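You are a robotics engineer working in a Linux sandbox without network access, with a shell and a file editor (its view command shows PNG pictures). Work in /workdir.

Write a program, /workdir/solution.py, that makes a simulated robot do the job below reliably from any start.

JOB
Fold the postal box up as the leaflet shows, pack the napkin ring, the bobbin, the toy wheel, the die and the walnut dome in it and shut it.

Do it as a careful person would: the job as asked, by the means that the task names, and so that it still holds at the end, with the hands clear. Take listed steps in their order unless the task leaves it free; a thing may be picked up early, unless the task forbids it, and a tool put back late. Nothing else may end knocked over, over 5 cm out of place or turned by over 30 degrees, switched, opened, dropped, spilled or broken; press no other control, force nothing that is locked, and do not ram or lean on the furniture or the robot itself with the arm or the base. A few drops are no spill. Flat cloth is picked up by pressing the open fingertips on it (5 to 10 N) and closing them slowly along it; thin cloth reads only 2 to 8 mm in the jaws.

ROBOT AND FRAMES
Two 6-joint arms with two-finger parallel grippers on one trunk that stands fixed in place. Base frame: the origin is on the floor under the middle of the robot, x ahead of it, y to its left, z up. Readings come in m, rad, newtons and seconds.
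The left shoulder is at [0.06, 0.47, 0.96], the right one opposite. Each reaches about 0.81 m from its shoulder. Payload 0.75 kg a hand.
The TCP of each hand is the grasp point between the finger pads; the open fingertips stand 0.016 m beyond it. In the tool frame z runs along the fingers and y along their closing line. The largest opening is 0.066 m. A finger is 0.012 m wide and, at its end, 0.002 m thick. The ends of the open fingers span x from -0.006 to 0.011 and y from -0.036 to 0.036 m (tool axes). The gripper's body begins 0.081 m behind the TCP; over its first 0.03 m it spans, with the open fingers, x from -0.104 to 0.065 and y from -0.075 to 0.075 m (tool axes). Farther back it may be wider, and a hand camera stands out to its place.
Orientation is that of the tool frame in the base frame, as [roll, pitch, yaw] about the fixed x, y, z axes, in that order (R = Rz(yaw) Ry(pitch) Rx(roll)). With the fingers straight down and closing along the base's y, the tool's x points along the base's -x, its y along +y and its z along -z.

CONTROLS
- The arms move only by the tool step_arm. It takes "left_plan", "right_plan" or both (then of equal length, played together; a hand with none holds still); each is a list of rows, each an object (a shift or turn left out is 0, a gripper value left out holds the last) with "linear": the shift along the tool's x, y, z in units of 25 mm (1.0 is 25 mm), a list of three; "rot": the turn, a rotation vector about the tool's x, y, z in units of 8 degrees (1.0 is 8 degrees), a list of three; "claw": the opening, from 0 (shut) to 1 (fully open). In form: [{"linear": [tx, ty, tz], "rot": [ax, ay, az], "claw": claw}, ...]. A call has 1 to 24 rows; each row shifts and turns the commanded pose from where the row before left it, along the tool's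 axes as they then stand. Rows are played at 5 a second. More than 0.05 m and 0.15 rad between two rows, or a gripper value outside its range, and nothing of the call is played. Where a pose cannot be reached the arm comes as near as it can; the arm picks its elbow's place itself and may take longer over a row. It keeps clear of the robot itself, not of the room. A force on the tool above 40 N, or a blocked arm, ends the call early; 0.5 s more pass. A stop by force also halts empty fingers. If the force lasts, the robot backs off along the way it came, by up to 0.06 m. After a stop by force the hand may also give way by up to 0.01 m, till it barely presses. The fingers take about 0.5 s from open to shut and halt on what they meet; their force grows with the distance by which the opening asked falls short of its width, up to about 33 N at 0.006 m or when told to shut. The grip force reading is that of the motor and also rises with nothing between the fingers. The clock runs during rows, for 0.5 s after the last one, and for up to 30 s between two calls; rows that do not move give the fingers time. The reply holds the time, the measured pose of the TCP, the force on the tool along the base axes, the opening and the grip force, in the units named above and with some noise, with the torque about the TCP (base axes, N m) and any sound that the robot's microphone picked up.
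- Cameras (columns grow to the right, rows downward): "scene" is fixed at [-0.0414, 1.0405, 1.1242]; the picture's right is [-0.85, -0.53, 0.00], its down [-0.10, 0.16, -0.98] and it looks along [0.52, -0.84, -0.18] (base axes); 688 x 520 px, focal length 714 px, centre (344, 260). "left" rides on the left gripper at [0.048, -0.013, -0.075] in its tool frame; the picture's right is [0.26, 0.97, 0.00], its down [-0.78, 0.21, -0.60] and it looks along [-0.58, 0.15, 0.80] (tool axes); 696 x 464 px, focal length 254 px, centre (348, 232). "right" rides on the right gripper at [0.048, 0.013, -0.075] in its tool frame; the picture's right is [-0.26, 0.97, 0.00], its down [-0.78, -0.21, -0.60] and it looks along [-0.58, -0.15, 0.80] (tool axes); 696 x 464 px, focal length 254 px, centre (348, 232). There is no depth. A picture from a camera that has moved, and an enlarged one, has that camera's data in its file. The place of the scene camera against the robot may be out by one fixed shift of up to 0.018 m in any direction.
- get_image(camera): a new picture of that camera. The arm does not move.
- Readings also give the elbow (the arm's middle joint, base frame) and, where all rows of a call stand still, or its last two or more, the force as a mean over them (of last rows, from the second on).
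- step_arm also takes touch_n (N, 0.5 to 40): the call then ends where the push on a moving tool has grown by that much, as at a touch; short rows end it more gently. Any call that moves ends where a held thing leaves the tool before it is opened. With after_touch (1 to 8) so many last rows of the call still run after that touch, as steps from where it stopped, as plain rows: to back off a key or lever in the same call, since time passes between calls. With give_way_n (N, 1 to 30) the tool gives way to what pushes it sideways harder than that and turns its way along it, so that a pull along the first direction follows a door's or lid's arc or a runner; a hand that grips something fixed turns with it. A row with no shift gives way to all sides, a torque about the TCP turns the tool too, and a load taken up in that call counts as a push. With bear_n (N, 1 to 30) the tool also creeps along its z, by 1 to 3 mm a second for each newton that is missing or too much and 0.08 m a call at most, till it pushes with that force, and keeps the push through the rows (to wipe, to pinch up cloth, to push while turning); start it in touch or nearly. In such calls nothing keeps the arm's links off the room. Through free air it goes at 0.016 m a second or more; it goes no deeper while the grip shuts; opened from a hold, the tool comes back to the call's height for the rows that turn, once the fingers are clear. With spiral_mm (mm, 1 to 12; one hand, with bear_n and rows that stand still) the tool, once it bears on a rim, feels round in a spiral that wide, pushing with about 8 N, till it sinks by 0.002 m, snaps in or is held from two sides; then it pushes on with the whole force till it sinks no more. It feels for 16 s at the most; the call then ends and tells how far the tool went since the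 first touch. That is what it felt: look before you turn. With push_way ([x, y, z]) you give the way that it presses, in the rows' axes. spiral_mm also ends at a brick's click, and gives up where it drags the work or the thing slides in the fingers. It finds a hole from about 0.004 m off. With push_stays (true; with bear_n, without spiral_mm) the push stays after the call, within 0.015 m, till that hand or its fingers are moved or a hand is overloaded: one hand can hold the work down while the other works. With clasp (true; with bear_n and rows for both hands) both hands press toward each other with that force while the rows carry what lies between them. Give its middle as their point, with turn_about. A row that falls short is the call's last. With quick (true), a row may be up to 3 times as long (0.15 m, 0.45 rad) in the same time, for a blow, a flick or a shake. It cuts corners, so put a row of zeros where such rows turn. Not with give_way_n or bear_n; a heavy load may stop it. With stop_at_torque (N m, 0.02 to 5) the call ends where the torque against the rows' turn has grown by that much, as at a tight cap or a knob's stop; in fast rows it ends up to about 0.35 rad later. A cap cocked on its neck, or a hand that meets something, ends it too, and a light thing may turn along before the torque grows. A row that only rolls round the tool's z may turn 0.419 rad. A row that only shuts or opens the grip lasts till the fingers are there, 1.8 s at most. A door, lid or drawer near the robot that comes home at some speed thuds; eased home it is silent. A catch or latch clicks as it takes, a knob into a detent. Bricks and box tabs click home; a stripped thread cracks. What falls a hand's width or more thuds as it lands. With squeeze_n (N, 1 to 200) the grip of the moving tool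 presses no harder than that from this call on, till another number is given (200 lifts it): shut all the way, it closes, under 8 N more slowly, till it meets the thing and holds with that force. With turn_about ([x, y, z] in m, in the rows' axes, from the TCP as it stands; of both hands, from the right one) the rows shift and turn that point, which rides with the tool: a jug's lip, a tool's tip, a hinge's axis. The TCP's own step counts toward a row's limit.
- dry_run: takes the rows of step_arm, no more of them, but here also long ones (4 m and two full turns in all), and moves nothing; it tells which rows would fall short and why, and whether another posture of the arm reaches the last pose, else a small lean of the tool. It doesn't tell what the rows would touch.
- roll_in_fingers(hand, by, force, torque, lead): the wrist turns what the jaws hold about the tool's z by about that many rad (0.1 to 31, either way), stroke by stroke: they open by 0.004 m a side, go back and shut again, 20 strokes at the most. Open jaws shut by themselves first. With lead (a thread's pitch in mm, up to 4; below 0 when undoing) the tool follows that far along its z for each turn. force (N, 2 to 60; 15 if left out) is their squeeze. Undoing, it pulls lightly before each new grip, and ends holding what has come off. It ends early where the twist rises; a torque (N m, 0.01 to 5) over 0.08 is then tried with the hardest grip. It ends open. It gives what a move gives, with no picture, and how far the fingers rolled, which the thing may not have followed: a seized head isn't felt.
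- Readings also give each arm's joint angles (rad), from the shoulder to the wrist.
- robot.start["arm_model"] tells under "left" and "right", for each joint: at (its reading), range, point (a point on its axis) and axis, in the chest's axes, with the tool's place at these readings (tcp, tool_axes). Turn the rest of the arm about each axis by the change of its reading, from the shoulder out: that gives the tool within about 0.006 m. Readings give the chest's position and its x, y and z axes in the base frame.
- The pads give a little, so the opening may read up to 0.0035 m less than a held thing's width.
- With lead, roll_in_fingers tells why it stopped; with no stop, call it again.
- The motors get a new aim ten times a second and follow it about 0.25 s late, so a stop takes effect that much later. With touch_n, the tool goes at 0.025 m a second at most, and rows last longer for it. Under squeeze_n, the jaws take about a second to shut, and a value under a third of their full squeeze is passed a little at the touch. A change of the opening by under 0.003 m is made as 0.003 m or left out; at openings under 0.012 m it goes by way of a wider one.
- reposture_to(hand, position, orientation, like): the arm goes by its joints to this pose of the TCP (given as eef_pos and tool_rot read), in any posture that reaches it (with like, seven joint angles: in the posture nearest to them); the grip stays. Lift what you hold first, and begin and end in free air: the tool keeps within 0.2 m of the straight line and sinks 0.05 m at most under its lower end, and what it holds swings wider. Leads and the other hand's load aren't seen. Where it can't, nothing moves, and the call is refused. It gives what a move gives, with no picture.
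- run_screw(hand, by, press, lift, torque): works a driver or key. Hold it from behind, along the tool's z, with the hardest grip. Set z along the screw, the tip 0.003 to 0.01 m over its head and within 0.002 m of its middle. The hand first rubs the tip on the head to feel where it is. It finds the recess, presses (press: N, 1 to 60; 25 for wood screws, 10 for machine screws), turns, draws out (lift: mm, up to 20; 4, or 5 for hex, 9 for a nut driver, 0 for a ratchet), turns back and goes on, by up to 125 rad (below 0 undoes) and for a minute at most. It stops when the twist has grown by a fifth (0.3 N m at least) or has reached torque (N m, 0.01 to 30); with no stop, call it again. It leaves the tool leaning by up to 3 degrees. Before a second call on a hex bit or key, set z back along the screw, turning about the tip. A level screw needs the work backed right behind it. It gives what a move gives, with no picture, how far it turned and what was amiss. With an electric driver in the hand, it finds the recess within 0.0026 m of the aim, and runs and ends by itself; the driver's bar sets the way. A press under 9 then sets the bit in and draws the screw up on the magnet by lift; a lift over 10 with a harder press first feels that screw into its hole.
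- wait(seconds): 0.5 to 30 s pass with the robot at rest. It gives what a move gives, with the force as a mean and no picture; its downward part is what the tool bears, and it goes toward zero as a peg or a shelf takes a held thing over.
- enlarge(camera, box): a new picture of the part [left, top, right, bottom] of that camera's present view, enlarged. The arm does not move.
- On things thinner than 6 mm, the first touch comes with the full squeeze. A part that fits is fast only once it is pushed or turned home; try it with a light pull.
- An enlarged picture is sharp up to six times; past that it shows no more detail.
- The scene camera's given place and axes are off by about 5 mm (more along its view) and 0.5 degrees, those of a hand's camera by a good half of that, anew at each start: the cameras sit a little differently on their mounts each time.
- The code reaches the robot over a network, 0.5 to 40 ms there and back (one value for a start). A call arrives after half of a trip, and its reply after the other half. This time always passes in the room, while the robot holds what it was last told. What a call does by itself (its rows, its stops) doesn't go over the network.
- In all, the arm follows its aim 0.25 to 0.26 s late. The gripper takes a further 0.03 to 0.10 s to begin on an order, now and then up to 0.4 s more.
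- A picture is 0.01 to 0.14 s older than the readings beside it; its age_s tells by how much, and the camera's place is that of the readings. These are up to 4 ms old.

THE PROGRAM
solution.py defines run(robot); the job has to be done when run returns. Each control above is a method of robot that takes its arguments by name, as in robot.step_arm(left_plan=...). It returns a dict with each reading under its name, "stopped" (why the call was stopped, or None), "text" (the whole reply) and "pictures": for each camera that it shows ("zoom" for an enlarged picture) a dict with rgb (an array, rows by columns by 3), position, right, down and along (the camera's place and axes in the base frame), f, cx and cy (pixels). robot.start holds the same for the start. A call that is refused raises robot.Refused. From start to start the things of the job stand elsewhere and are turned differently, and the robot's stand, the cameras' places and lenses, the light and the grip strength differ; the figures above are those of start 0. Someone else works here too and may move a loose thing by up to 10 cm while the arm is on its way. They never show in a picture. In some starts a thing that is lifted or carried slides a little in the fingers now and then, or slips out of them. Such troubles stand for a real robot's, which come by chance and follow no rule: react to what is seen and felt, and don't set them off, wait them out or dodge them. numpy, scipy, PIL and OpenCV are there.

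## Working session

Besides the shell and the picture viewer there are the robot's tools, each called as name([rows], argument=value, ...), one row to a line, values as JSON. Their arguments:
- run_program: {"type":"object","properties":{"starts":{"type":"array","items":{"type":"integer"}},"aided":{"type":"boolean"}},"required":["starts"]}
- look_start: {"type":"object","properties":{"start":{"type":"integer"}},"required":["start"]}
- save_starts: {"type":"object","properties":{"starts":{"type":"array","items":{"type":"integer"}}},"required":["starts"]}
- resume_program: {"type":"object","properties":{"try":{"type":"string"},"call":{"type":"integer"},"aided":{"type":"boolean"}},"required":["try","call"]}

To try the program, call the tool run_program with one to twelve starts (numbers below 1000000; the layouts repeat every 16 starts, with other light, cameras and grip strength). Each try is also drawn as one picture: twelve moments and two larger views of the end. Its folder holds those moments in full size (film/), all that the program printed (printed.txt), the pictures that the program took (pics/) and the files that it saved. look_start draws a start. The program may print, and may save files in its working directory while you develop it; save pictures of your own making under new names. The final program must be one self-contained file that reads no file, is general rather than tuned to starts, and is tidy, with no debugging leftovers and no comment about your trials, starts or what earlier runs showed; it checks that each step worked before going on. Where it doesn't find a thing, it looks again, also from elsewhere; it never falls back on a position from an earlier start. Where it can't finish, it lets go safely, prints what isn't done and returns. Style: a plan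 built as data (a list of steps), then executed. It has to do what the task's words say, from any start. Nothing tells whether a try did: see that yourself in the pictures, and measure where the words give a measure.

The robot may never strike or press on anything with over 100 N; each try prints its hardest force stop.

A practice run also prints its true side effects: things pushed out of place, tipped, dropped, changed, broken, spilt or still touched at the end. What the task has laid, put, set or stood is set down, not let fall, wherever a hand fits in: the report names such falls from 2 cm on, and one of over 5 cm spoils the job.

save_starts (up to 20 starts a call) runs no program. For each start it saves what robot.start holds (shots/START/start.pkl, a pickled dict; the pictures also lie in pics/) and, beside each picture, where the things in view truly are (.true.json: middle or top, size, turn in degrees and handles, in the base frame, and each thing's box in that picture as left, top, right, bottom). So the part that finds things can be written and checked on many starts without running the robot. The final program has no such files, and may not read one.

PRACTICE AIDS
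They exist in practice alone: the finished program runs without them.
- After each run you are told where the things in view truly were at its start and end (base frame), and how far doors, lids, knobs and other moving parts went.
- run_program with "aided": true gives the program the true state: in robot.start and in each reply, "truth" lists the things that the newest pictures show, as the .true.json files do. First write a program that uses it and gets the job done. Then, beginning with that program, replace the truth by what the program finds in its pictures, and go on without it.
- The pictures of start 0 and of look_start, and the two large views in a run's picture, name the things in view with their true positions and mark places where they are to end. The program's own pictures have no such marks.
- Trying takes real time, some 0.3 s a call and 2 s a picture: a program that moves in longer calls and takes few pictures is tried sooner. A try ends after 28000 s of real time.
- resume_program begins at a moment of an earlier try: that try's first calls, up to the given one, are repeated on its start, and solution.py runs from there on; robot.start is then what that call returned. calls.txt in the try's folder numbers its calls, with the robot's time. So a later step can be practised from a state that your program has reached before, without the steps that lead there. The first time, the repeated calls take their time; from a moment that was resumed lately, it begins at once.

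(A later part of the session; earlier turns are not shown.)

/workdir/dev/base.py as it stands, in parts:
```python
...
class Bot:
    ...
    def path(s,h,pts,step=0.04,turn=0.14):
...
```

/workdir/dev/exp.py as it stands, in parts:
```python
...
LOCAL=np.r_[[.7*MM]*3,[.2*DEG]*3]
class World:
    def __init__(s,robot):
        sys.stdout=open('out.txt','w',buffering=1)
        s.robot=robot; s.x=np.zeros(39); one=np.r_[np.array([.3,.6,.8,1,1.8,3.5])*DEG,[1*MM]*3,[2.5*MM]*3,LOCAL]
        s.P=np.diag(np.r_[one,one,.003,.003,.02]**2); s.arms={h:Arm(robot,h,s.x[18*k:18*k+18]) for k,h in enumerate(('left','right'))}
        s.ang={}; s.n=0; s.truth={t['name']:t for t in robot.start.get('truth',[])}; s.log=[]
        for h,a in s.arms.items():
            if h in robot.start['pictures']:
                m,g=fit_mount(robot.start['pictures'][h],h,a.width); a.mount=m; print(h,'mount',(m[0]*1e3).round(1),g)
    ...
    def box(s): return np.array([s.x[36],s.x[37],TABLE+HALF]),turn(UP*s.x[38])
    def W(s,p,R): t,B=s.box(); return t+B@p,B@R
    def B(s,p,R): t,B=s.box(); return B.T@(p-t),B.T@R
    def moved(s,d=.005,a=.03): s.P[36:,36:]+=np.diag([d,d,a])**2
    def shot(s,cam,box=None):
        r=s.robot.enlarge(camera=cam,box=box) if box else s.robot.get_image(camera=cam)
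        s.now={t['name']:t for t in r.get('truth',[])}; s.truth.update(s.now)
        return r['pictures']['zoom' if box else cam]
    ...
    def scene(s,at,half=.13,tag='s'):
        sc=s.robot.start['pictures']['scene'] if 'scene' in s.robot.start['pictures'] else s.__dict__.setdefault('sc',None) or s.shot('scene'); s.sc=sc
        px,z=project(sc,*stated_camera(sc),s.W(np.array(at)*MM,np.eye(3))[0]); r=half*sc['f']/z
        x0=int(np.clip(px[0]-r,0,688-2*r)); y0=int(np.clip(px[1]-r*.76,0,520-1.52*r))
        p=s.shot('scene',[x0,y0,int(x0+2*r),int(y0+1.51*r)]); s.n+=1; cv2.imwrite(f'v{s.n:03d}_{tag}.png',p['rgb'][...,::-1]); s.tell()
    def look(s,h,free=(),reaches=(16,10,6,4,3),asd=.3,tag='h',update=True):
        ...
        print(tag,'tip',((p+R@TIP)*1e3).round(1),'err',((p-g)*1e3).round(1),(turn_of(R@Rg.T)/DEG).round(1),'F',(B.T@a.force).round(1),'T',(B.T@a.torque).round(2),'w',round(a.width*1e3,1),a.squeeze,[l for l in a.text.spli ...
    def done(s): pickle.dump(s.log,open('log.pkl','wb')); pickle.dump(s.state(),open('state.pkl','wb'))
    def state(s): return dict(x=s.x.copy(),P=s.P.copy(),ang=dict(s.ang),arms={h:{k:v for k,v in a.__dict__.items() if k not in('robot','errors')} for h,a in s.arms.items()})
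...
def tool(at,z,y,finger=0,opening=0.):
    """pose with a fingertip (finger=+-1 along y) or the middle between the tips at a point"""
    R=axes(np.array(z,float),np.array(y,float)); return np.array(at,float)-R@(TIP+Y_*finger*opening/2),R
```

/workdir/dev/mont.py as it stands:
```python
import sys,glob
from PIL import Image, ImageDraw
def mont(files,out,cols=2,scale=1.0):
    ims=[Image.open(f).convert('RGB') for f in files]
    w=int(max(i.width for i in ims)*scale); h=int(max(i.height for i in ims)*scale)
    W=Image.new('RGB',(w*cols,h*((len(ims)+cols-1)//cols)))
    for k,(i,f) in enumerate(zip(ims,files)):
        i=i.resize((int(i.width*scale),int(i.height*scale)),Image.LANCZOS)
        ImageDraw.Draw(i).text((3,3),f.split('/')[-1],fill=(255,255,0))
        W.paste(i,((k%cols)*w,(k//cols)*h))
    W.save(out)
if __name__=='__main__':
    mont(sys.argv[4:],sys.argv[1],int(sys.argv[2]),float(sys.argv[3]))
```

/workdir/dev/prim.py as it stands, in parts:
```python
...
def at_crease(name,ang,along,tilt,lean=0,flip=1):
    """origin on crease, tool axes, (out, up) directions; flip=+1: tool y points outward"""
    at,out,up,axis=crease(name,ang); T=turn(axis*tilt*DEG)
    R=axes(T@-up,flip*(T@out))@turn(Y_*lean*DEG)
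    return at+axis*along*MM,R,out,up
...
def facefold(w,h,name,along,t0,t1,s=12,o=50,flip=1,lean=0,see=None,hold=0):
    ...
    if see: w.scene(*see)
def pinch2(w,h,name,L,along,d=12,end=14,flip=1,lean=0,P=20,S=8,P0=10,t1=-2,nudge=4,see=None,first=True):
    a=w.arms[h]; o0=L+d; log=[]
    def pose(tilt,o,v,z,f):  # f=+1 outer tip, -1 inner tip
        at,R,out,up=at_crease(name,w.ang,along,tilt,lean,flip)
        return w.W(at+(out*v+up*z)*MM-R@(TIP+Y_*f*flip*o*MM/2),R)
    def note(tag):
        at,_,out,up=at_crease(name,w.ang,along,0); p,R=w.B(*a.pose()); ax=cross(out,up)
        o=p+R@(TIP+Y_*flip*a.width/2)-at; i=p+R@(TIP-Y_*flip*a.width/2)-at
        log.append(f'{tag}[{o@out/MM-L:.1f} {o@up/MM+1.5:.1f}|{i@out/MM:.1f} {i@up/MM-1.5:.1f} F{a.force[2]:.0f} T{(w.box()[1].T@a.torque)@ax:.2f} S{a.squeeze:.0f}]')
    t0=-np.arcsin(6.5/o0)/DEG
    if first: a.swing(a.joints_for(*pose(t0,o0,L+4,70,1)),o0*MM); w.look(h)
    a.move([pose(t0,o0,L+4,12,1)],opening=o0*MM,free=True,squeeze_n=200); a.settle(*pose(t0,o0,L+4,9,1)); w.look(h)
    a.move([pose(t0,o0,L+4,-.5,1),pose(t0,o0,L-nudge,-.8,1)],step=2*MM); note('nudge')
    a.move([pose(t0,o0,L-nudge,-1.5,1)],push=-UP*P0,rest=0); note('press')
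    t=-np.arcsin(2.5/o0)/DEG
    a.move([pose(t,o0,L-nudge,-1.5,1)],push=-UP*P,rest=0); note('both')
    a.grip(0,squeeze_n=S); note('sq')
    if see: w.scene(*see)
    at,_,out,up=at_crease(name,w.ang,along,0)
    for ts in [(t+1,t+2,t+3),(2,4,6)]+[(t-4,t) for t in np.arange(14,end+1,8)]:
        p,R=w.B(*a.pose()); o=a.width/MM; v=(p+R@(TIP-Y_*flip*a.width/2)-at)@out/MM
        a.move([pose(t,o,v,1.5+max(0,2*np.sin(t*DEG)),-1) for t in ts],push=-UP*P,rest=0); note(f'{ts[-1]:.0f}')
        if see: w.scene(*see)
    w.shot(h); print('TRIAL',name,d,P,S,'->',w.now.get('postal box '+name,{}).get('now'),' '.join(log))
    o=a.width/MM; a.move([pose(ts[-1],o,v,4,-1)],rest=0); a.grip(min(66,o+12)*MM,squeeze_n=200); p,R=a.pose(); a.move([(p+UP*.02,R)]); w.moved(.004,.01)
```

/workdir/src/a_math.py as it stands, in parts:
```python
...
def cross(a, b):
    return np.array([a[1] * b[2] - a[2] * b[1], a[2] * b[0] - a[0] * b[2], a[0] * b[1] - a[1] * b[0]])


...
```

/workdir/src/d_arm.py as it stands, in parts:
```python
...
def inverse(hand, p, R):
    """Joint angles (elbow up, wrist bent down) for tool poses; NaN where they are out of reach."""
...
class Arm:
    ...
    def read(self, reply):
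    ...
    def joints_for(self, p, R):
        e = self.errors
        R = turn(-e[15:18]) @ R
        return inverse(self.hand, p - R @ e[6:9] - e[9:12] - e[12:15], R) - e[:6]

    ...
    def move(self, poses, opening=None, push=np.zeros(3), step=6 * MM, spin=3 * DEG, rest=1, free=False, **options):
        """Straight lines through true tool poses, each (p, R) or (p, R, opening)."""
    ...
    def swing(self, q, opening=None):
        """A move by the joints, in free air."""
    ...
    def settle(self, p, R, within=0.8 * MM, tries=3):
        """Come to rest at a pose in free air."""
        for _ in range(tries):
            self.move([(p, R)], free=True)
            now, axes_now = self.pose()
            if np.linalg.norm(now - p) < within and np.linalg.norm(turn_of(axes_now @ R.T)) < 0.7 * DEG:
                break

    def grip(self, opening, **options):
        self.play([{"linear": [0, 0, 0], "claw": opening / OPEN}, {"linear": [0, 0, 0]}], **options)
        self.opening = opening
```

```bash
cd /workdir/runs/013_start14; grep TRIAL out.txt | cut -c7-
```

```text
right lid wing 12 20 8 -> 0.2 nudge[-4.5 1.4|-16.0 5.0 F1 T-0.09 S0] press[-4.0 0.1|-15.3 3.5 F10 T0.20 S0] both[-4.0 0.1|-14.9 -0.0 F18 T0.19 S0] sq[-4.5 0.0|-13.8 -0.5 F19 T-0.53 S9] -0[-4.4 2.0|-13.8 -0.4 F16 T-0.60 S9] 6[-5.1 6.5|-14.1 -0.6 F19 T-0.63 S7] 14[-20.3 8.6|-10.7 -0.0 F15 T-0.26 S0]
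right lid wing 12 20 12 -> -0.2 nudge[-8.2 4.3|-19.6 8.1 F1 T-0.15 S0] press[-7.8 3.0|-19.1 6.6 F10 T0.11 S0] both[-7.8 2.9|-18.7 2.7 F16 T0.11 S0] sq[-23.2 2.2|11.1 -0.8 F28 T0.34 S8] -0[-22.3 2.5|12.7 -0.5 F20 T-0.11 S2] 6[-22.4 2.4|12.6 -0.6 F19 T-0.09 S2] 14[-22.8 2.6|12.2 -0.4 F21 T-0.01 S0]
right lid wing 6 20 12 -> 0.1 nudge[-8.8 3.7|-14.2 7.4 F1 T-0.11 S0] press[-7.0 0.1|-12.2 3.4 F8 T0.17 S0] both[-6.5 -0.1|-11.5 -0.5 F13 T-0.14 S0] sq[-11.8 0.6|-7.6 -0.5 F16 T-0.36 S10] -0[-12.2 2.4|-8.0 -0.4 F17 T-0.48 S10] 6[-23.8 4.3|-5.1 -0.3 F13 T-0.19 S1] 14[-34.7 2.5|0.3 -0.5 F17 T-0.03 S20]
right lid wing 20 20 8 -> 0.5 nudge[-6.6 1.8|-26.0 5.2 F1 T-0.13 S0] press[-5.8 0.2|-24.9 3.4 F11 T0.17 S0] both[-4.5 0.2|-24.7 -0.4 F18 T-0.62 S1] sq[-6.8 0.4|-24.4 -0.4 F19 T-0.66 S7] 0[-6.6 2.9|-24.3 -0.4 F18 T-0.67 S6] 6[-16.7 6.8|-23.1 -0.1 F15 T-0.38 S1] 14[-34.4 7.6|-18.9 0.3 F16 T-0.28 S0]
right lid wing 12 14 8 -> -0.2 nudge[-7.8 3.2|-19.2 7.0 F2 T-0.16 S0] press[-7.9 2.8|-19.1 6.6 F12 T0.34 S0] both[-7.8 2.8|-19.2 2.7 F15 T0.18 S0] sq[-24.9 2.1|10.1 -0.9 F20 T0.21 S11] -0[-24.7 2.3|10.3 -0.7 F14 T-0.10 S12] 6[-24.8 2.6|10.2 -0.4 F15 T-0.05 S12] 14[-25.0 2.5|10.0 -0.5 F18 T0.01 S11]
right lid wing 12 26 16 -> 0.1 nudge[-6.1 1.6|-17.5 5.1 F1 T-0.14 S0] press[-4.6 0.3|-15.9 3.4 F8 T0.18 S0] both[-3.7 -0.1|-15.6 -0.6 F21 T-0.64 S1] sq[-15.1 0.8|-8.1 -0.7 F21 T-0.54 S15] -0[-15.2 2.6|-6.2 -0.4 F20 T-0.59 S13] 6[-15.8 5.2|-6.5 -0.3 F23 T-0.58 S14] 14[-21.1 6.9|-5.4 -0.6 F25 T-0.28 S0]
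right side 12 20 8 -> 0.6 nudge[-1.0 0.7|-12.7 3.6 F1 T-0.12 S0] press[-1.2 0.2|-12.6 3.1 F12 T0.37 S0] both[-0.7 0.6|-12.7 -0.4 F20 T-0.68 S0] sq[-1.8 0.6|-12.6 -0.4 F22 T-0.75 S6] 0[-1.4 2.8|-12.2 -0.4 F17 T-0.71 S6] 6[-8.1 7.0|-9.8 -0.2 F16 T-0.40 S2] 14[-22.8 8.4|-4.3 -0.1 F16 T-0.35 S0]
right side 12 20 12 -> 19.8 nudge[-5.4 2.7|-17.0 6.4 F1 T-0.12 S0] press[-4.4 0.2|-16.0 3.4 F9 T0.22 S0] both[-4.3 0.3|-15.5 -0.1 F17 T-0.50 S0] sq[-5.4 0.7|-14.8 -0.2 F19 T-0.53 S12] 0[-5.6 2.5|-14.8 -0.6 F18 T-0.67 S11] 6[-6.1 7.7|-14.8 -0.3 F20 T-0.72 S10] 14[-8.6 14.6|-15.6 0.0 F20 T-0.67 S11]
right side 6 20 12 -> 19.1 nudge[2.7 0.3|-2.9 2.9 F5 T0.04 S1] press[2.6 0.2|-2.9 2.7 F15 T0.37 S0] both[3.1 1.0|-2.6 -0.2 F22 T-0.61 S0] sq[-0.6 0.7|-1.8 -0.7 F23 T-0.63 S11] 0[0.7 2.8|2.5 -0.4 F18 T-0.62 S11] 6[0.6 6.5|3.1 -0.4 F17 T-0.61 S10] 14[-0.5 12.2|3.1 -0.1 F21 T-0.66 S12]
right side 20 20 8 -> 26.5 nudge[-9.8 2.9|-29.0 6.7 F0 T-0.11 S0] press[-8.5 0.0|-27.5 3.5 F10 T0.14 S0] both[-8.9 -0.1|-27.2 0.0 F16 T0.27 S0] sq[-9.4 0.2|-25.0 -0.4 F17 T-0.65 S7] 1[-9.4 3.0|-24.8 -0.6 F20 T-0.67 S6] 6[-10.9 8.2|-25.3 -0.5 F19 T-0.71 S9] 14[-15.4 15.4|-27.7 -0.4 F22 T-0.70 S6]
right side 12 14 8 -> 23.5 nudge[-4.2 0.7|-15.8 4.2 F1 T-0.11 S0] press[-4.0 0.2|-15.3 3.4 F13 T0.42 S0] both[-3.9 -0.2|-15.4 -0.5 F16 T-0.40 S0] sq[-12.0 0.5|-11.6 -0.5 F14 T-0.42 S8] 0[-12.3 2.8|-11.9 -0.4 F14 T-0.48 S7] 6[-13.0 6.8|-11.9 -0.3 F17 T-0.53 S6] 14[-14.2 12.5|-12.0 -0.1 F20 T-0.48 S5]
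right side 12 26 16 -> 24.0 nudge[-2.6 1.4|-12.9 4.4 F1 T-0.08 S0] press[-2.2 0.1|-12.3 2.9 F10 T0.24 S0] both[1.1 0.4|-11.3 -0.7 F24 T-0.76 S0] sq[-2.2 0.7|-10.2 -0.6 F23 T-0.76 S16] 0[-2.2 2.8|-6.3 -0.3 F21 T-0.70 S15] 6[-2.5 6.9|-4.6 -0.3 F22 T-0.67 S15] 14[-4.0 12.4|-4.5 -0.3 F25 T-0.69 S14]
```

```bash
cd /workdir; python - <<'E'
s=open('dev/exp.py').read()
s=s.replace("class World:","""JL=[]
_play=Arm.play
def play(self,rows,**o):
    q0=self.q.copy()
    try: _play(self,rows,**o)
    finally: JL.append(dict(h=self.hand,q0=q0,q=self.q.copy(),goal=self.goal.copy(),cmd=inverse(self.hand,*self.command),sense=self.sense.copy(),load=self.load.copy(),n=len(rows),F=self.force.copy()))
Arm.play=play
class World:""").replace("def done(s): ","def done(s): pickle.dump(JL,open('joints.pkl','wb')); ")
open('dev/exp.py','w').write(s)
s=open('dev/prim.py').read()
s=s[:s.index('def pinch2')]+'''def pinch2(w,h,name,L,along,d=18,end=45,flip=1,lean=0,P=26,S=12,see=None):
    a=w.arms[h]; o0=min(66,L+d+4); d=o0-L-4; log=[]
    def pose(tilt,o,v,z):
        at,R,out,up=at_crease(name,w.ang,along,tilt,lean,flip)
        return w.W(at+(out*v+up*z)*MM-R@(TIP-Y_*flip*o*MM/2),R)
    def note(tag):
        at,_,out,up=at_crease(name,w.ang,along,0); p,R=w.B(*a.pose()); ax=cross(out,up)
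        o=p+R@(TIP+Y_*flip*a.width/2)-at; i=p+R@(TIP-Y_*flip*a.width/2)-at; T=(w.box()[1].T@a.torque)@ax
        log.append(f'{tag}[{o@out/MM-L:.1f} {o@up/MM+1.5:.1f}|{i@out/MM:.1f} {i@up/MM-1.5:.1f} F{a.force[2]:.0f},{np.linalg.norm(a.force):.0f} T{T:.2f} S{a.squeeze:.0f}]')
        return i@out/MM,(o-i)@up/MM+3,T
    t=-np.arcsin(2.3/o0)/DEG
    a.swing(a.joints_for(*pose(t,o0,-d,70)),o0*MM); w.look(h)
    a.move([pose(t,o0,-d,14)],free=True); a.settle(*pose(t,o0,-d,11)); w.look(h)
    a.move([pose(t,o0,-d,1.5)],step=2*MM,rest=0); note('near')
    a.move([pose(t,o0,-d,1.5)],push=-UP*P,rest=0); v,gap,T=note('press')
    for k in range(4):
        P+=np.clip(26-a.force[2],-6,6)*.7
        if T>-.4: t+=.6
        elif gap>1.3: t-=(gap-.8)/o0/DEG
        elif abs(a.force[2]-26)<4: break
        a.move([pose(t,o0,-d,1.5)],push=-UP*P,rest=0); v,gap,T=note('adj')
    a.grip(0,squeeze_n=S); v,_,_=note('sq')
    for ts in [(0,3,6)]+[(t-6,t-3,t) for t in np.linspace(6,end,5)[1:]]:
        o=a.width/MM; P+=np.clip(26-a.force[2],-6,6)*.5
        a.move([pose(t,o,v,1.5+max(0,2*np.sin(t*DEG))) for t in ts],push=-UP*P,rest=0); note(f'{ts[-1]:.0f}')
        if a.width<(L-4)*MM: break
    w.shot(h); print('TRIAL',name,d,S,'->',w.now.get('postal box '+name,{}).get('now'),' '.join(log))
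    if see: w.scene(*see)
    o=a.width/MM; a.move([pose(ts[-1],o,v,5)],rest=0); a.grip(min(66,o+14)*MM,squeeze_n=200); p,R=a.pose(); a.move([(p+UP*.04,R)]); w.moved(.004,.01)
    w.shot(h); w.ang[name]=w.truth['postal box '+name]['now']*DEG; print('  rest',w.ang[name]/DEG); return w.ang[name]>15*DEG
'''
open('dev/prim.py','w').write(s)
E
cat > solution.py <<'E'
import sys; sys.path.insert(0,'/workdir/dev')
from prim import *
def run(robot):
    w=World(robot); a=w.arms['right']; h='right'
    try:
        for at,z,y in (((-.05,0,.16),(0,0,-1),(1,0,0)),((-.12,.03,.12),(.3,-.3,-1),(1,-1,0)),((-.2,0.03,.1),(0,-.3,-1),(0,-1,0)),((-.2,0.05,.08),(0,.3,-1),(0,-1,0))):
            a.swing(a.joints_for(*w.W(*tool(at,z,y)))); w.look(h,reaches=(32,32,24,16,10,6,4,3))
        n='right lid wing'; see=((-225,80,20),.07)
        for k in range(4):
            if pinch2(w,h,n,35,-14,flip=-1,end=42,see=see): break
        facefold(w,h,n,-14,-20,25,flip=-1,lean=-25,see=see)
        robot.wait(seconds=10); w.scene(*see)
        n='right side'; see=((-40,80,20),.09)
        for k in range(4):
            if pinch2(w,h,n,43,-50,flip=-1,end=36,see=see): break
        facefold(w,h,n,-30,-22,25,s=15,o=60,lean=-10,flip=-1,see=see,hold=10)
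        robot.wait(seconds=10); w.scene(*see)
    finally: w.done()
E
```

```text
(no output)
```

run_program(starts=[14], aided=true)

```text
start 14: the program crashed; ended at 205 s after 144 calls; force stops 0; side effects: none; picture: runs/014_start14/film.png
truly, at the start (base frame, m): postal box middle [0.531, -0.196, 0.741], turned -175.0 degrees; napkin ring middle [0.456, 0.033, 0.754], turned -90.0 degrees; postal box inside top [0.531, -0.197, 0.743], turned -175.0 degrees; bobbin middle [0.549, 0.169, 0.756], turned -86.0 degrees; toy wheel middle [0.604, 0.059, 0.75], turned -82.0 degrees; die middle [0.572, 0.23, 0.755], turned -72.0 degrees; walnut dome middle [0.642, 0.137, 0.754], turned -84.0 degrees; postal box right side middle [0.428, -0.205, 0.741], turned to 0.0 degrees (shut 90.0, open 0.0); postal box right front ear middle [0.418, -0.095, 0.741], turned to -0.0 degrees (shut 90.0, open 0.0); postal box right back ear middle [0.438, -0.312, 0.741], turned to 0.0 degrees (shut 90.0, open 0.0); postal box front wall middle [0.521, -0.088, 0.741], turned to -0.0 degrees (shut 90.0, open 0.0); postal box wall top middle [0.519, -0.063, 0.741], turned to 0.0 degrees (shut 90.0, open 0.0); postal box inner wall middle [0.517, -0.039, 0.741], turned to 0.0 degrees (shut 90.0, open 0.0); postal box back wall middle [0.54, -0.304, 0.741], turned to -0.0 degrees (shut 90.0, open 0.0); brass corner pin middle [0.347, 0.433, 0.788], turned -90.0 degrees; brass corner pin middle [0.299, 0.433, 0.788], turned -90.0 degrees
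truly, at the end (base frame, m): postal box middle [0.537, -0.202, 0.741], turned -175.0 degrees; napkin ring middle [0.456, 0.033, 0.754], turned -90.0 degrees; postal box inside top [0.537, -0.203, 0.743], turned -175.0 degrees; bobbin middle [0.549, 0.169, 0.756], turned -86.0 degrees; die middle [0.572, 0.23, 0.755], turned -72.0 degrees; walnut dome middle [0.642, 0.137, 0.754], turned -84.0 degrees; postal box right side middle [0.435, -0.21, 0.747], turned to 15.8 degrees (shut 90.0, open 0.0); postal box right back ear middle [0.444, -0.317, 0.747], turned to 0.4 degrees (shut 90.0, open 0.0); postal box right front ear middle [0.426, -0.1, 0.748], turned to 0.4 degrees (shut 90.0, open 0.0); postal box back wall middle [0.546, -0.309, 0.741], turned to 0.0 degrees (shut 90.0, open 0.0); postal box right lid wing middle [0.461, -0.423, 0.742], turned to 0.5 degrees (shut 90.0, open 0.0); postal box front wall middle [0.528, -0.094, 0.742], turned to 0.2 degrees (shut 90.0, open 0.0); postal box wall top middle [0.526, -0.069, 0.742], turned to 0.0 degrees (shut 90.0, open 0.0); postal box lid middle [0.554, -0.412, 0.741], turned to -0.0 degrees (shut 90.0, open 0.0); postal box inner wall middle [0.524, -0.044, 0.742], turned to 0.0 degrees (shut 90.0, open 0.0); postal box left side middle [0.64, -0.193, 0.742], turned to 0.2 degrees (shut 90.0, open 0.0)
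truly, parts that move: postal box right side turns from 90 (shut) to 0 (open) degrees: 0 at the start, 0 to 48.1 on the way, 15.8 at the end; postal box right front ear turns from 90 (shut) to 0 (open) degrees: -0 at the start, -0 to 0.4 on the way, 0.4 at the end; postal box right back ear turns from 90 (shut) to 0 (open) degrees: 0 at the start, 0 to 0.4 on the way, 0.4 at the end; postal box front wall turns from 90 (shut) to 0 (open) degrees: -0 at the start, -0 to 0.5 on the way, 0.2 at the end; postal box wall top turns from 90 (shut) to 0 (open) degrees: 0 at the start, 0 to 0 on the way, 0 at the end; postal box inner wall turns from 90 (shut) to 0 (open) degrees: 0 at the start, 0 to 0 on the way, 0 at the end; postal box back wall turns from 90 (shut) to 0 (open) degrees: -0 at the start, -0.3 to 0.3 on the way, 0 at the end; postal box left side turns from 90 (shut) to 0 (open) degrees: 0 at the start, 0 to 0.2 on the way, 0.2 at the end
Traceback (most recent call last):
  File "solution.py", line 16, in run
    facefold(w,h,n,-30,-22,25,s=15,o=60,lean=-10,flip=-1,see=see,hold=10)
    ~~~~~~~~^^^^^^^^^^^^^^^^^^^^^^^^^^^^^^^^^^^^^^^^^^^^^^^^^^^^^^^^^^^^^
  File "/workdir/dev/prim.py", line 35, in facefold
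    a.move([pose(t,s) for t in np.linspace(t0,t1,12)]); w.rep(h,'turned')
    ~~~~~~^^^^^^^^^^^^^^^^^^^^^^^^^^^^^^^^^^^^^^^^^^^^
  File "/workdir/src/d_arm.py", line 135, in move
    self.play(self.rows(path) + [{"linear": [0, 0, 0]}] * rest, **options)
    ~~~~~~~~~^^^^^^^^^^^^^^^^^^^^^^^^^^^^^^^^^^^^^^^^^^^^^^^^^^^^^^^^^^^^^
  File "/workdir/dev/exp.py", line 10, in play
    try: _play(self,rows,**o)
         ~~~~~^^^^^^^^^^^^^^^
  File "/workdir/src/d_arm.py", line 115, in play
    raise Failed(f"the {self.hand} arm was stopped: {reply['stopped']}")
exp.Failed: the right arm was stopped: stopped in row 5 (right hand): the held thing left the tool; the commanded pose is now the measured one
```

```bash
cd /workdir/runs/014_start14; tail -n +15 out.txt | grep -v look | cut -c1-600
```

```text
TRIAL right lid wing 18 12 -> 0.3 near[5.4 1.2|-16.3 0.2 F3,4 T0.13 S0] press[5.0 0.6|-16.7 -0.2 F23,23 T-0.50 S0] sq[0.3 0.1|-16.0 -0.4 F27,28 T-0.50 S11] 6[-0.8 7.6|-16.1 -0.3 F25,27 T-0.82 S10] 15[-22.8 8.8|-12.4 0.1 F18,18 T-0.16 S0]
    TRUE {} [([0.527, -0.196, 0.742], -175.0, 0)]
  rest 0.4
    TRUE {} [([0.523, -0.197, 0.742], -176.0, 0)]
    TRUE {} [([0.523, -0.197, 0.742], -176.0, 0)]
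TRIAL right lid wing 18 12 -> 0.3 near[4.3 0.9|-17.7 0.2 F1,2 T0.14 S0] press[4.4 -0.1|-17.9 -0.5 F28,28 T-0.59 S1] sq[0.9 0.0|-16.2 -0.4 F25,26 T-0.76 S10] 6[-0.2 7.6|-16.3 -0.4 F23,25 T-0.80 S11] 15[-18.6 9.6|-12.9 -0.1 F20,20 T-0.43 S0]
    TRUE {} [([0.518, -0.198, 0.742], -176.0, 0)]
  rest 0.3
    TRUE {} [([0.515, -0.199, 0.742], -176.0, 0)]
    TRUE {} [([0.515, -0.199, 0.742], -176.0, 0)]
TRIAL right lid wing 18 12 -> 0.3 near[3.4 2.5|-18.3 2.1 F2,2 T0.15 S0] press[5.4 0.2|-17.1 -0.5 F20,20 T-0.50 S1] adj[5.1 -0.2|-17.1 -0.6 F28,29 T-0.79 S1] sq[1.1 0.1|-15.1 -0.4 F25,27 T-0.85 S12] 6[0.3 7.3|-15.3 -0.4 F23,24 T-0.82 S10] 15[-21.7 8.3|-10.5 -0.0 F18,18 T-0.43 S1]
    TRUE {} [([0.511, -0.2, 0.742], -177.0, 0)]
  rest 0.3
    TRUE {} [([0.507, -0.202, 0.742], -178.0, 0)]
    TRUE {} [([0.507, -0.202, 0.742], -178.0, 0)]
TRIAL right lid wing 18 12 -> 0.5 near[3.0 3.3|-19.0 2.9 F1,1 T0.10 S0] press[3.0 2.6|-18.0 2.1 F24,25 T0.61 S0] adj[3.1 2.5|-18.0 1.6 F20,21 T0.34 S0] adj[3.1 2.6|-17.8 1.0 F23,23 T0.37 S0] adj[3.2 2.7|-17.7 0.6 F23,23 T0.36 S0] adj[3.2 2.7|-17.7 -0.2 F24,24 T-0.04 S0] sq[2.6 2.6|-16.9 -0.5 F30,30 T-0.27 S11] 6[-13.0 5.8|-12.2 0.1 F19,19 T-0.57 S1] 15[-42.4 2.8|-7.4 -0.2 F24,24 T-0.12 S3]
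    TRUE {} [([0.5, -0.202, 0.742], -178.0, 0)]
  rest 0.5
    TRUE {} [([0.5, -0.202, 0.742], -178.0, 0)]
straddle tip [-224.5   78.7   12.8] err [ 0.5 -2.3  1.5] [-0.   0.1  0.2] F [-0.5  5.9  8.4] T [ 0.22  0.04 -0.04] w 50.1 0.3 []
    TRUE {} [([0.5, -0.202, 0.742], -178.0, 0)]
grip tip [-224.6   77.9   10.9] err [ 0.4 -3.1 -0.4] [-0.3 -0.1 -0.3] F [-1.   3.5  2.3] T [-0.   -0.04  0.03] w 0.0 17.2 []
    TRUE {} [([0.501, -0.201, 0.742], -177.0, 0)]
turned tip [-225.7   73.4    8.6] err [-0.6  1.4 -2.3] [ 0.2  0.9 -0.5] F [-1.5  5.6  1.8] T [-0.1  -0.    0.07] w 0.0 17.1 []
    TRUE {} [([0.501, -0.201, 0.742], -177.0, 0)]
    TRUE {'lid flap': 1} [([0.503, -0.201, 0.742], -177.0, 0)]
    TRUE {'lid flap': 1} [([0.503, -0.201, 0.742], -177.0, 0)]
    TRUE {} [([0.503, -0.201, 0.742], -177.0, 0)]
    TRUE {} [([0.503, -0.201, 0.742], -177.0, 0)]
TRIAL right side 18 12 -> 0.4 near[4.7 0.9|-17.3 0.4 F1,2 T0.10 S0] press[5.3 0.3|-17.2 -0.4 F22,23 T-0.70 S1] sq[0.7 0.3|-15.6 -0.4 F25,25 T-0.93 S12] 6[-0.0 8.1|-15.7 -0.3 F24,25 T-0.96 S10] 14[-21.9 9.3|-11.8 -0.3 F20,20 T-0.38 S1]
    TRUE {} [([0.498, -0.204, 0.741], -177.0, 0)]
  rest 0.4
    TRUE {} [([0.492, -0.206, 0.741], -177.0, 0)]
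    TRUE {} [([0.492, -0.206, 0.741], -177.0, 0)]
TRIAL right side 18 12 -> 48.0 near[5.3 1.9|-16.5 1.0 F1,4 T0.17 S0] press[5.0 0.7|-17.1 -0.1 F22,22 T-0.72 S1] adj[4.6 0.3|-17.2 -0.3 F30,31 T-0.99 S0] adj[4.6 0.3|-17.2 -0.3 F28,28 T-1.08 S0] sq[0.5 0.1|-16.1 -0.4 F25,25 T-0.67 S11] 6[-0.6 8.5|-16.2 -0.6 F21,22 T-0.61 S12] 14[-3.4 15.2|-17.2 -0.4 F26,29 T-0.73 S10] 21[-9.4 21.3|-20.3 -0.2 F27,32 T-0.64 S10] 28[-16.6 26.5|-24.0 -0.1 F30,34 T-0.40 S12] 36[-23.4 31.7|-25.9 0.0 F30,34 T-0.15 S12]
    TRUE {'right side': 48} [([0.499, -0.203, 0.741], -175.0, 0)]
  rest 20.5
    TRUE {'right side': 20} [([0.5, -0.203, 0.741], -175.0, 0)]
straddle tip [-29.9  86.   14.5] err [ 0.1 -1.   0.6] [-0.3 -0.  -0.4] F [-1.1  4.3  1.1] T [ 0.01  0.1  -0.06] w 60.0 0.2 []
    TRUE {'right side': 20} [([0.505, -0.203, 0.742], -175.0, 0)]
grip tip [-29.   83.9  14.2] err [ 1.  -3.1  0.2] [-0.6 -0.5 -0.7] F [-1.6  2.1  2. ] T [-0.06 -0.   -0.09] w 4.6 16.5 []
    TRUE {'right side': 21} [([0.535, -0.202, 0.741], -175.0, 0)]
```

```bash
cd /workdir; python - <<'E'
s=open('dev/prim.py').read()
s=s.replace("P=26,S=12,see=None):","P=26,S=12,see=None,steps=None,fine=None):")
s=s.replace("    for ts in [(0,3,6)]+[(t-6,t-3,t) for t in np.linspace(6,end,5)[1:]]:","    if fine: w.scene(*fine)\n    for ts in steps or [(0,3,6)]+[(t-6,t-3,t) for t in np.linspace(6,end,5)[1:]]:")
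s=s.replace("        if a.width<(L-4)*MM: break","        if fine: w.scene(*fine); log.append(str(w.now.get('postal box '+name,{}).get('now')))\n        if a.width<(L-4)*MM: break")
open('dev/prim.py','w').write(s)
E
cat > solution.py <<'E'
import sys; sys.path.insert(0,'/workdir/dev')
from prim import *
def run(robot):
    w=World(robot); a=w.arms['right']; h='right'
    try:
        for at,z,y in (((-.05,0,.16),(0,0,-1),(1,0,0)),((-.12,.03,.12),(.3,-.3,-1),(1,-1,0)),((-.2,0.03,.1),(0,-.3,-1),(0,-1,0)),((-.2,0.05,.08),(0,.3,-1),(0,-1,0))):
            a.swing(a.joints_for(*w.W(*tool(at,z,y)))); w.look(h,reaches=(32,32,24,16,10,6,4,3))
        n='right lid wing'
        pinch2(w,h,n,35,-14,flip=-1,fine=((-225,112,8),.025),steps=[(t,) for t in (-1,1,3,5,6.5,8,9.5,11,13,15,17,20)])
    finally: w.done()
E
```

```text
(no output)
```

run_program(starts=[14], aided=true)

```text
start 14: the program ran to its end; ended at 39 s after 37 calls; force stops 0; side effects: none; picture: runs/015_start14/film.png
truly, at the start (base frame, m): postal box middle [0.531, -0.196, 0.741], turned -175.0 degrees; napkin ring middle [0.456, 0.033, 0.754], turned -90.0 degrees; postal box inside top [0.531, -0.197, 0.743], turned -175.0 degrees; bobbin middle [0.549, 0.169, 0.756], turned -86.0 degrees; toy wheel middle [0.604, 0.059, 0.75], turned -82.0 degrees; die middle [0.572, 0.23, 0.755], turned -72.0 degrees; walnut dome middle [0.642, 0.137, 0.754], turned -84.0 degrees; postal box right side middle [0.428, -0.205, 0.741], turned to 0.0 degrees (shut 90.0, open 0.0); postal box right front ear middle [0.418, -0.095, 0.741], turned to -0.0 degrees (shut 90.0, open 0.0); postal box right back ear middle [0.438, -0.312, 0.741], turned to 0.0 degrees (shut 90.0, open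 0.0); postal box front wall middle [0.521, -0.088, 0.741], turned to -0.0 degrees (shut 90.0, open 0.0); postal box wall top middle [0.519, -0.063, 0.741], turned to 0.0 degrees (shut 90.0, open 0.0); postal box inner wall middle [0.517, -0.039, 0.741], turned to 0.0 degrees (shut 90.0, open 0.0); postal box back wall middle [0.54, -0.304, 0.741], turned to -0.0 degrees (shut 90.0, open 0.0); brass corner pin middle [0.347, 0.433, 0.788], turned -90.0 degrees; brass corner pin middle [0.299, 0.433, 0.788], turned -90.0 degrees
truly, at the end (base frame, m): postal box middle [0.521, -0.197, 0.742], turned -176.0 degrees; napkin ring middle [0.456, 0.033, 0.754], turned -90.0 degrees; postal box inside top [0.521, -0.199, 0.743], turned -176.0 degrees; bobbin middle [0.549, 0.169, 0.756], turned -86.0 degrees; toy wheel middle [0.604, 0.059, 0.75], turned -82.0 degrees; die middle [0.572, 0.23, 0.755], turned -72.0 degrees; walnut dome middle [0.642, 0.137, 0.754], turned -84.0 degrees; postal box right lid wing middle [0.444, -0.418, 0.742], turned to 0.7 degrees (shut 90.0, open 0.0); postal box lid middle [0.537, -0.408, 0.741], turned to 0.1 degrees (shut 90.0, open 0.0); postal box lid flap middle [0.544, -0.506, 0.742], turned to 0.4 degrees (shut 90.0, open 0.0); postal box back wall middle [0.529, -0.305, 0.742], turned to -0.1 degrees (shut 90.0, open 0.0); postal box right back ear middle [0.426, -0.312, 0.742], turned to 0.0 degrees (shut 90.0, open 0.0); postal box left lid wing middle [0.63, -0.404, 0.742], turned to 0.4 degrees (shut 90.0, open 0.0); postal box left back ear middle [0.632, -0.297, 0.742], turned to 0.0 degrees (shut 90.0, open 0.0); postal box right side middle [0.418, -0.205, 0.742], turned to 0.1 degrees (shut 90.0, open 0.0); postal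 box left side middle [0.624, -0.189, 0.742], turned to 0.2 degrees (shut 90.0, open 0.0)
truly, parts that move: postal box right side turns from 90 (shut) to 0 (open) degrees: 0 at the start, 0 to 0.1 on the way, 0.1 at the end; postal box right front ear turns from 90 (shut) to 0 (open) degrees: -0 at the start, -0 to -0 on the way, -0 at the end; postal box right back ear turns from 90 (shut) to 0 (open) degrees: 0 at the start, 0 to 0 on the way, 0 at the end; postal box front wall turns from 90 (shut) to 0 (open) degrees: -0 at the start, -0 to -0 on the way, -0 at the end; postal box wall top turns from 90 (shut) to 0 (open) degrees: 0 at the start, 0 to 0 on the way, 0 at the end; postal box inner wall turns from 90 (shut) to 0 (open) degrees: 0 at the start, 0 to 0 on the way, 0 at the end; postal box back wall turns from 90 (shut) to 0 (open) degrees: -0 at the start, -0.2 to -0 on the way, -0.1 at the end; postal box left side turns from 90 (shut) to 0 (open) degrees: 0 at the start, 0 to 0.2 on the way, 0.2 at the end
```

```bash
cd /workdir/runs/015_start14; grep TRIAL out.txt; python ../../dev/mont.py /workdir/pics/a.png 4 0.45 $(ls v*_s.png | head -12)
```

```text
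TRIAL right lid wing 18 12 -> 0.6 near[3.5 0.2|-18.4 -0.1 F3,3 T0.12 S0] press[4.0 -0.1|-18.2 -0.4 F33,34 T0.67 S1] adj[4.3 0.7|-17.9 -0.4 F17,18 T-0.70 S1] adj[3.8 0.7|-18.0 -0.5 F21,21 T-0.44 S0] adj[4.0 0.6|-18.0 -0.5 F26,26 T-0.64 S0] sq[0.5 0.4|-17.2 -0.6 F25,26 T-0.75 S12] -1[0.5 0.9|-17.2 -0.5 F22,22 T-0.80 S11] 1.1 1[0.2 2.8|-17.2 -0.5 F24,24 T-0.86 S11] 4.1 3[-0.1 4.6|-17.5 -0.4 F27,27 T-0.92 S11] 7.0 5[-0.2 6.4|-17.3 -0.4 F29,30 T-0.95 S10] 10.1 6[-11.6 6.3|-14.5 -0.1 F12,12 T0.16 S3] 0.6 8[-31.6 4.1|-9.6 -0.4 F24,24 T-0.29 S3] 0.6
```

View /workdir/pics/a.png

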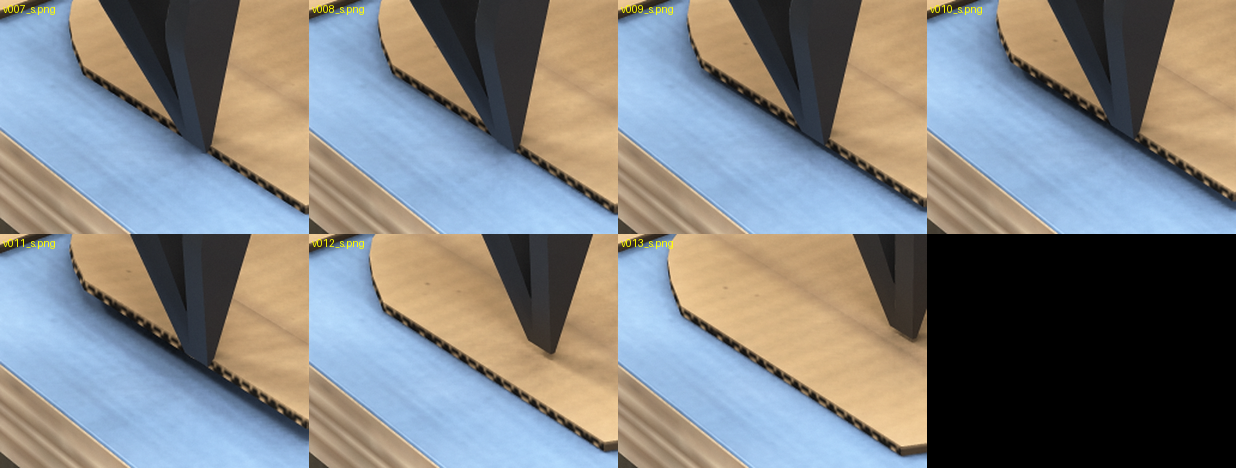

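```bash
cd /workdir; python - <<'E'
s=open('dev/prim.py').read()
s=s.replace("    a=w.arms[h]; o0=min(66,L+d+4); d=o0-L-4; log=[]","    a=w.arms[h]; o0=min(66,L+d+4); d=o0-L-4; log=[]; N=P")
s=s.replace("np.clip(26-a.force[2]","np.clip(N-a.force[2]").replace("abs(a.force[2]-26)<4","abs(a.force[2]-N)<3")
s=s.replace("    w.shot(h); print('TRIAL',name,d,S,","    w.shot(h); print('TRIAL',name,d,N,S,")
s=s.replace("return w.ang[name]>15*DEG","return w.ang[name]>2*DEG")
s=s.replace("log.append(f'{tag}[","(tag in('near','press','adj')) or log.append(f'{tag}[")
open('dev/prim.py','w').write(s)
E
cat > solution.py <<'E'
import sys; sys.path.insert(0,'/workdir/dev')
from prim import *
def run(robot):
    w=World(robot); a=w.arms['right']; h='right'
    try:
        for at,z,y in (((-.05,0,.16),(0,0,-1),(1,0,0)),((-.12,.03,.12),(.3,-.3,-1),(1,-1,0)),((-.2,0.03,.1),(0,-.3,-1),(0,-1,0)),((-.2,0.05,.08),(0,.3,-1),(0,-1,0))):
            a.swing(a.joints_for(*w.W(*tool(at,z,y)))); w.look(h,reaches=(32,32,24,16,10,6,4,3))
        for n,L,al,fl in (('right lid wing',35,-14,-1),('right side',43,-50,-1),('lid flap',34,20,-1),('left lid wing',35,14,1)):
          for d,P,S in ((16,31,17),(16,31,17),(3,31,14),(3,31,18)):
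            try:
                if pinch2(w,h,n,L,al,flip=fl,d=d,P=P,S=S,steps=[(0,2,4),(7,10),(13,16)]): break
            except Failed as e:
                print('TRIAL',n,e); a.grip(.066,squeeze_n=200); p,R=a.pose(); a.move([(p+UP*.04,R)]); w.moved()
    finally: w.done()
E
```

```text
(no output)
```

run_program(starts=[14,30], aided=true)

```text
start 14: the program crashed; ended at 213 s after 152 calls; force stops 2, the hardest at 48 N; side effects: none; picture: runs/016_start14/film.png
truly, at the start (base frame, m): postal box middle [0.531, -0.196, 0.741], turned -175.0 degrees; napkin ring middle [0.456, 0.033, 0.754], turned -90.0 degrees; postal box inside top [0.531, -0.197, 0.743], turned -175.0 degrees; bobbin middle [0.549, 0.169, 0.756], turned -86.0 degrees; toy wheel middle [0.604, 0.059, 0.75], turned -82.0 degrees; die middle [0.572, 0.23, 0.755], turned -72.0 degrees; walnut dome middle [0.642, 0.137, 0.754], turned -84.0 degrees; postal box right side middle [0.428, -0.205, 0.741], turned to 0.0 degrees (shut 90.0, open 0.0); postal box right front ear middle [0.418, -0.095, 0.741], turned to -0.0 degrees (shut 90.0, open 0.0); postal box right back ear middle [0.438, -0.312, 0.741], turned to 0.0 degrees (shut 90.0, open 0.0); postal box front wall middle [0.521, -0.088, 0.741], turned to -0.0 degrees (shut 90.0, open 0.0); postal box wall top middle [0.519, -0.063, 0.741], turned to 0.0 degrees (shut 90.0, open 0.0); postal box inner wall middle [0.517, -0.039, 0.741], turned to 0.0 degrees (shut 90.0, open 0.0); postal box back wall middle [0.54, -0.304, 0.741], turned to -0.0 degrees (shut 90.0, open 0.0); brass corner pin middle [0.347, 0.433, 0.788], turned -90.0 degrees; brass corner pin middle [0.299, 0.433, 0.788], turned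 -90.0 degrees
truly, at the end (base frame, m): postal box middle [0.559, -0.186, 0.741], turned -179.0 degrees; napkin ring middle [0.456, 0.033, 0.754], turned -90.0 degrees; postal box inside top [0.559, -0.188, 0.743], turned -179.0 degrees; bobbin middle [0.549, 0.169, 0.756], turned -86.0 degrees; toy wheel middle [0.604, 0.059, 0.75], turned -82.0 degrees; die middle [0.572, 0.23, 0.755], turned -72.0 degrees; walnut dome middle [0.642, 0.137, 0.754], turned -84.0 degrees; postal box lid flap middle [0.565, -0.496, 0.742], turned to 0.1 degrees (shut 90.0, open 0.0); postal box lid middle [0.563, -0.397, 0.742], turned to -0.0 degrees (shut 90.0, open 0.0); postal box right lid wing middle [0.47, -0.402, 0.744], turned to 9.9 degrees (shut 90.0, open 0.0); postal box left lid wing middle [0.657, -0.399, 0.742], turned to 0.5 degrees (shut 90.0, open 0.0); postal box back wall middle [0.561, -0.294, 0.742], turned to 0.0 degrees (shut 90.0, open 0.0); postal box right back ear middle [0.459, -0.296, 0.744], turned to 0.4 degrees (shut 90.0, open 0.0); postal box left back ear middle [0.664, -0.292, 0.742], turned to 0.4 degrees (shut 90.0, open 0.0); postal box right side middle [0.456, -0.188, 0.743], turned to 5.2 degrees (shut 90.0, open 0.0); postal box left side middle [0.663, -0.184, 0.742], turned to 0.2 degrees (shut 90.0, open 0.0)
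truly, parts that move: postal box right side turns from 90 (shut) to 0 (open) degrees: 0 at the start, 0 to 22 on the way, 5.2 at the end; postal box right front ear turns from 90 (shut) to 0 (open) degrees: -0 at the start, -0 to 0.2 on the way, 0.2 at the end; postal box right back ear turns from 90 (shut) to 0 (open) degrees: 0 at the start, 0 to 0.4 on the way, 0.4 at the end; postal box front wall turns from 90 (shut) to 0 (open) degrees: -0 at the start, -0 to 0.2 on the way, 0.2 at the end; postal box wall top turns from 90 (shut) to 0 (open) degrees: 0 at the start, 0 to 0 on the way, 0 at the end; postal box inner wall turns from 90 (shut) to 0 (open) degrees: 0 at the start, 0 to 0 on the way, 0 at the end; postal box back wall turns from 90 (shut) to 0 (open) degrees: -0 at the start, -0.3 to 0.4 on the way, 0 at the end; postal box left side turns from 90 (shut) to 0 (open) degrees: 0 at the start, 0 to 0.2 on the way, 0.2 at the end
Traceback (most recent call last):
  File "solution.py", line 11, in run
    if pinch2(w,h,n,L,al,flip=fl,d=d,P=P,S=S,steps=[(0,2,4),(7,10),(13,16)]): break
       ~~~~~~^^^^^^^^^^^^^^^^^^^^^^^^^^^^^^^^^^^^^^^^^^^^^^^^^^^^^^^^^^^^^^^
  File "/workdir/dev/prim.py", line 51, in pinch2
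    a.swing(a.joints_for(*pose(t,o0,-d,70)),o0*MM); w.look(h)
    ~~~~~~~^^^^^^^^^^^^^^^^^^^^^^^^^^^^^^^^^^^^^^^
  File "/workdir/src/d_arm.py", line 143, in swing
    n = int(reach.max() / 0.07) + 1
        ~~~^^^^^^^^^^^^^^^^^^^^
ValueError: cannot convert float NaN to integer

start 30: the program crashed; ended at 109 s after 75 calls; force stops 1, the hardest at 40 N; side effects: none; picture: runs/016_start30/film.png
truly, at the start (base frame, m): postal box middle [0.531, -0.196, 0.741], turned -175.0 degrees; napkin ring middle [0.456, 0.033, 0.754], turned -90.0 degrees; postal box inside top [0.531, -0.197, 0.743], turned -175.0 degrees; bobbin middle [0.549, 0.169, 0.756], turned -86.0 degrees; toy wheel middle [0.604, 0.059, 0.75], turned -82.0 degrees; die middle [0.572, 0.23, 0.755], turned -72.0 degrees; walnut dome middle [0.642, 0.137, 0.754], turned -84.0 degrees; postal box right front ear middle [0.418, -0.095, 0.741], turned to -0.0 degrees (shut 90.0, open 0.0); postal box right side middle [0.428, -0.205, 0.741], turned to 0.0 degrees (shut 90.0, open 0.0); brass corner pin middle [0.347, 0.433, 0.788], turned -90.0 degrees; brass corner pin middle [0.299, 0.433, 0.788], turned -90.0 degrees; postal box front wall middle [0.521, -0.088, 0.741], turned to -0.0 degrees (shut 90.0, open 0.0); postal box wall top middle [0.519, -0.063, 0.741], turned to 0.0 degrees (shut 90.0, open 0.0); postal box inner wall middle [0.517, -0.039, 0.741], turned to 0.0 degrees (shut 90.0, open 0.0); brass corner pin middle [0.347, 0.481, 0.788], turned -90.0 degrees; brass corner pin middle [0.299, 0.481, 0.788], turned -90.0 degrees
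truly, at the end (base frame, m): postal box middle [0.554, -0.183, 0.742], turned -177.0 degrees; napkin ring middle [0.456, 0.033, 0.754], turned -90.0 degrees; postal box inside top [0.554, -0.184, 0.743], turned -177.0 degrees; bobbin middle [0.549, 0.169, 0.756], turned -86.0 degrees; toy wheel middle [0.604, 0.059, 0.75], turned -82.0 degrees; die middle [0.572, 0.23, 0.755], turned -72.0 degrees; walnut dome middle [0.642, 0.137, 0.754], turned -84.0 degrees; postal box lid flap middle [0.57, -0.492, 0.743], turned to 3.6 degrees (shut 90.0, open 0.0); postal box lid middle [0.565, -0.393, 0.741], turned to 0.0 degrees (shut 90.0, open 0.0); postal box right lid wing middle [0.472, -0.401, 0.745], turned to 11.6 degrees (shut 90.0, open 0.0); postal box left lid wing middle [0.659, -0.391, 0.742], turned to 0.2 degrees (shut 90.0, open 0.0); postal box back wall middle [0.559, -0.291, 0.742], turned to -0.0 degrees (shut 90.0, open 0.0); postal box right back ear middle [0.457, -0.296, 0.743], turned to 0.2 degrees (shut 90.0, open 0.0); brass corner pin middle [0.347, 0.433, 0.788], turned -90.0 degrees; postal box right side middle [0.451, -0.188, 0.743], turned to 5.0 degrees (shut 90.0, open 0.0); brass corner pin middle [0.299, 0.433, 0.788], turned -90.0 degrees
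truly, parts that move: postal box right front ear turns from 90 (shut) to 0 (open) degrees: -0 at the start, -0 to 0.2 on the way, 0.2 at the end; postal box right side turns from 90 (shut) to 0 (open) degrees: 0 at the start, 0 to 22.6 on the way, 5 at the end; postal box front wall turns from 90 (shut) to 0 (open) degrees: -0 at the start, -0 to 0.3 on the way, 0.3 at the end; postal box wall top turns from 90 (shut) to 0 (open) degrees: 0 at the start, 0 to 0 on the way, 0 at the end; postal box inner wall turns from 90 (shut) to 0 (open) degrees: 0 at the start, 0 to 0 on the way, 0 at the end; postal box back wall turns from 90 (shut) to 0 (open) degrees: -0 at the start, -0.4 to 0.4 on the way, -0 at the end; postal box left side turns from 90 (shut) to 0 (open) degrees: 0 at the start, 0 to 0.2 on the way, 0.2 at the end; postal box left back ear turns from 90 (shut) to 0 (open) degrees: 0 at the start, 0 to 0.3 on the way, 0.3 at the end
Traceback (most recent call last):
  File "solution.py", line 11, in run
    if pinch2(w,h,n,L,al,flip=fl,d=d,P=P,S=S,steps=[(0,2,4),(7,10),(13,16)]): break
       ~~~~~~^^^^^^^^^^^^^^^^^^^^^^^^^^^^^^^^^^^^^^^^^^^^^^^^^^^^^^^^^^^^^^^
  File "/workdir/dev/prim.py", line 51, in pinch2
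    a.swing(a.joints_for(*pose(t,o0,-d,70)),o0*MM); w.look(h)
    ~~~~~~~^^^^^^^^^^^^^^^^^^^^^^^^^^^^^^^^^^^^^^^
  File "/workdir/src/d_arm.py", line 143, in swing
    n = int(reach.max() / 0.07) + 1
        ~~~^^^^^^^^^^^^^^^^^^^^
ValueError: cannot convert float NaN to integer
```

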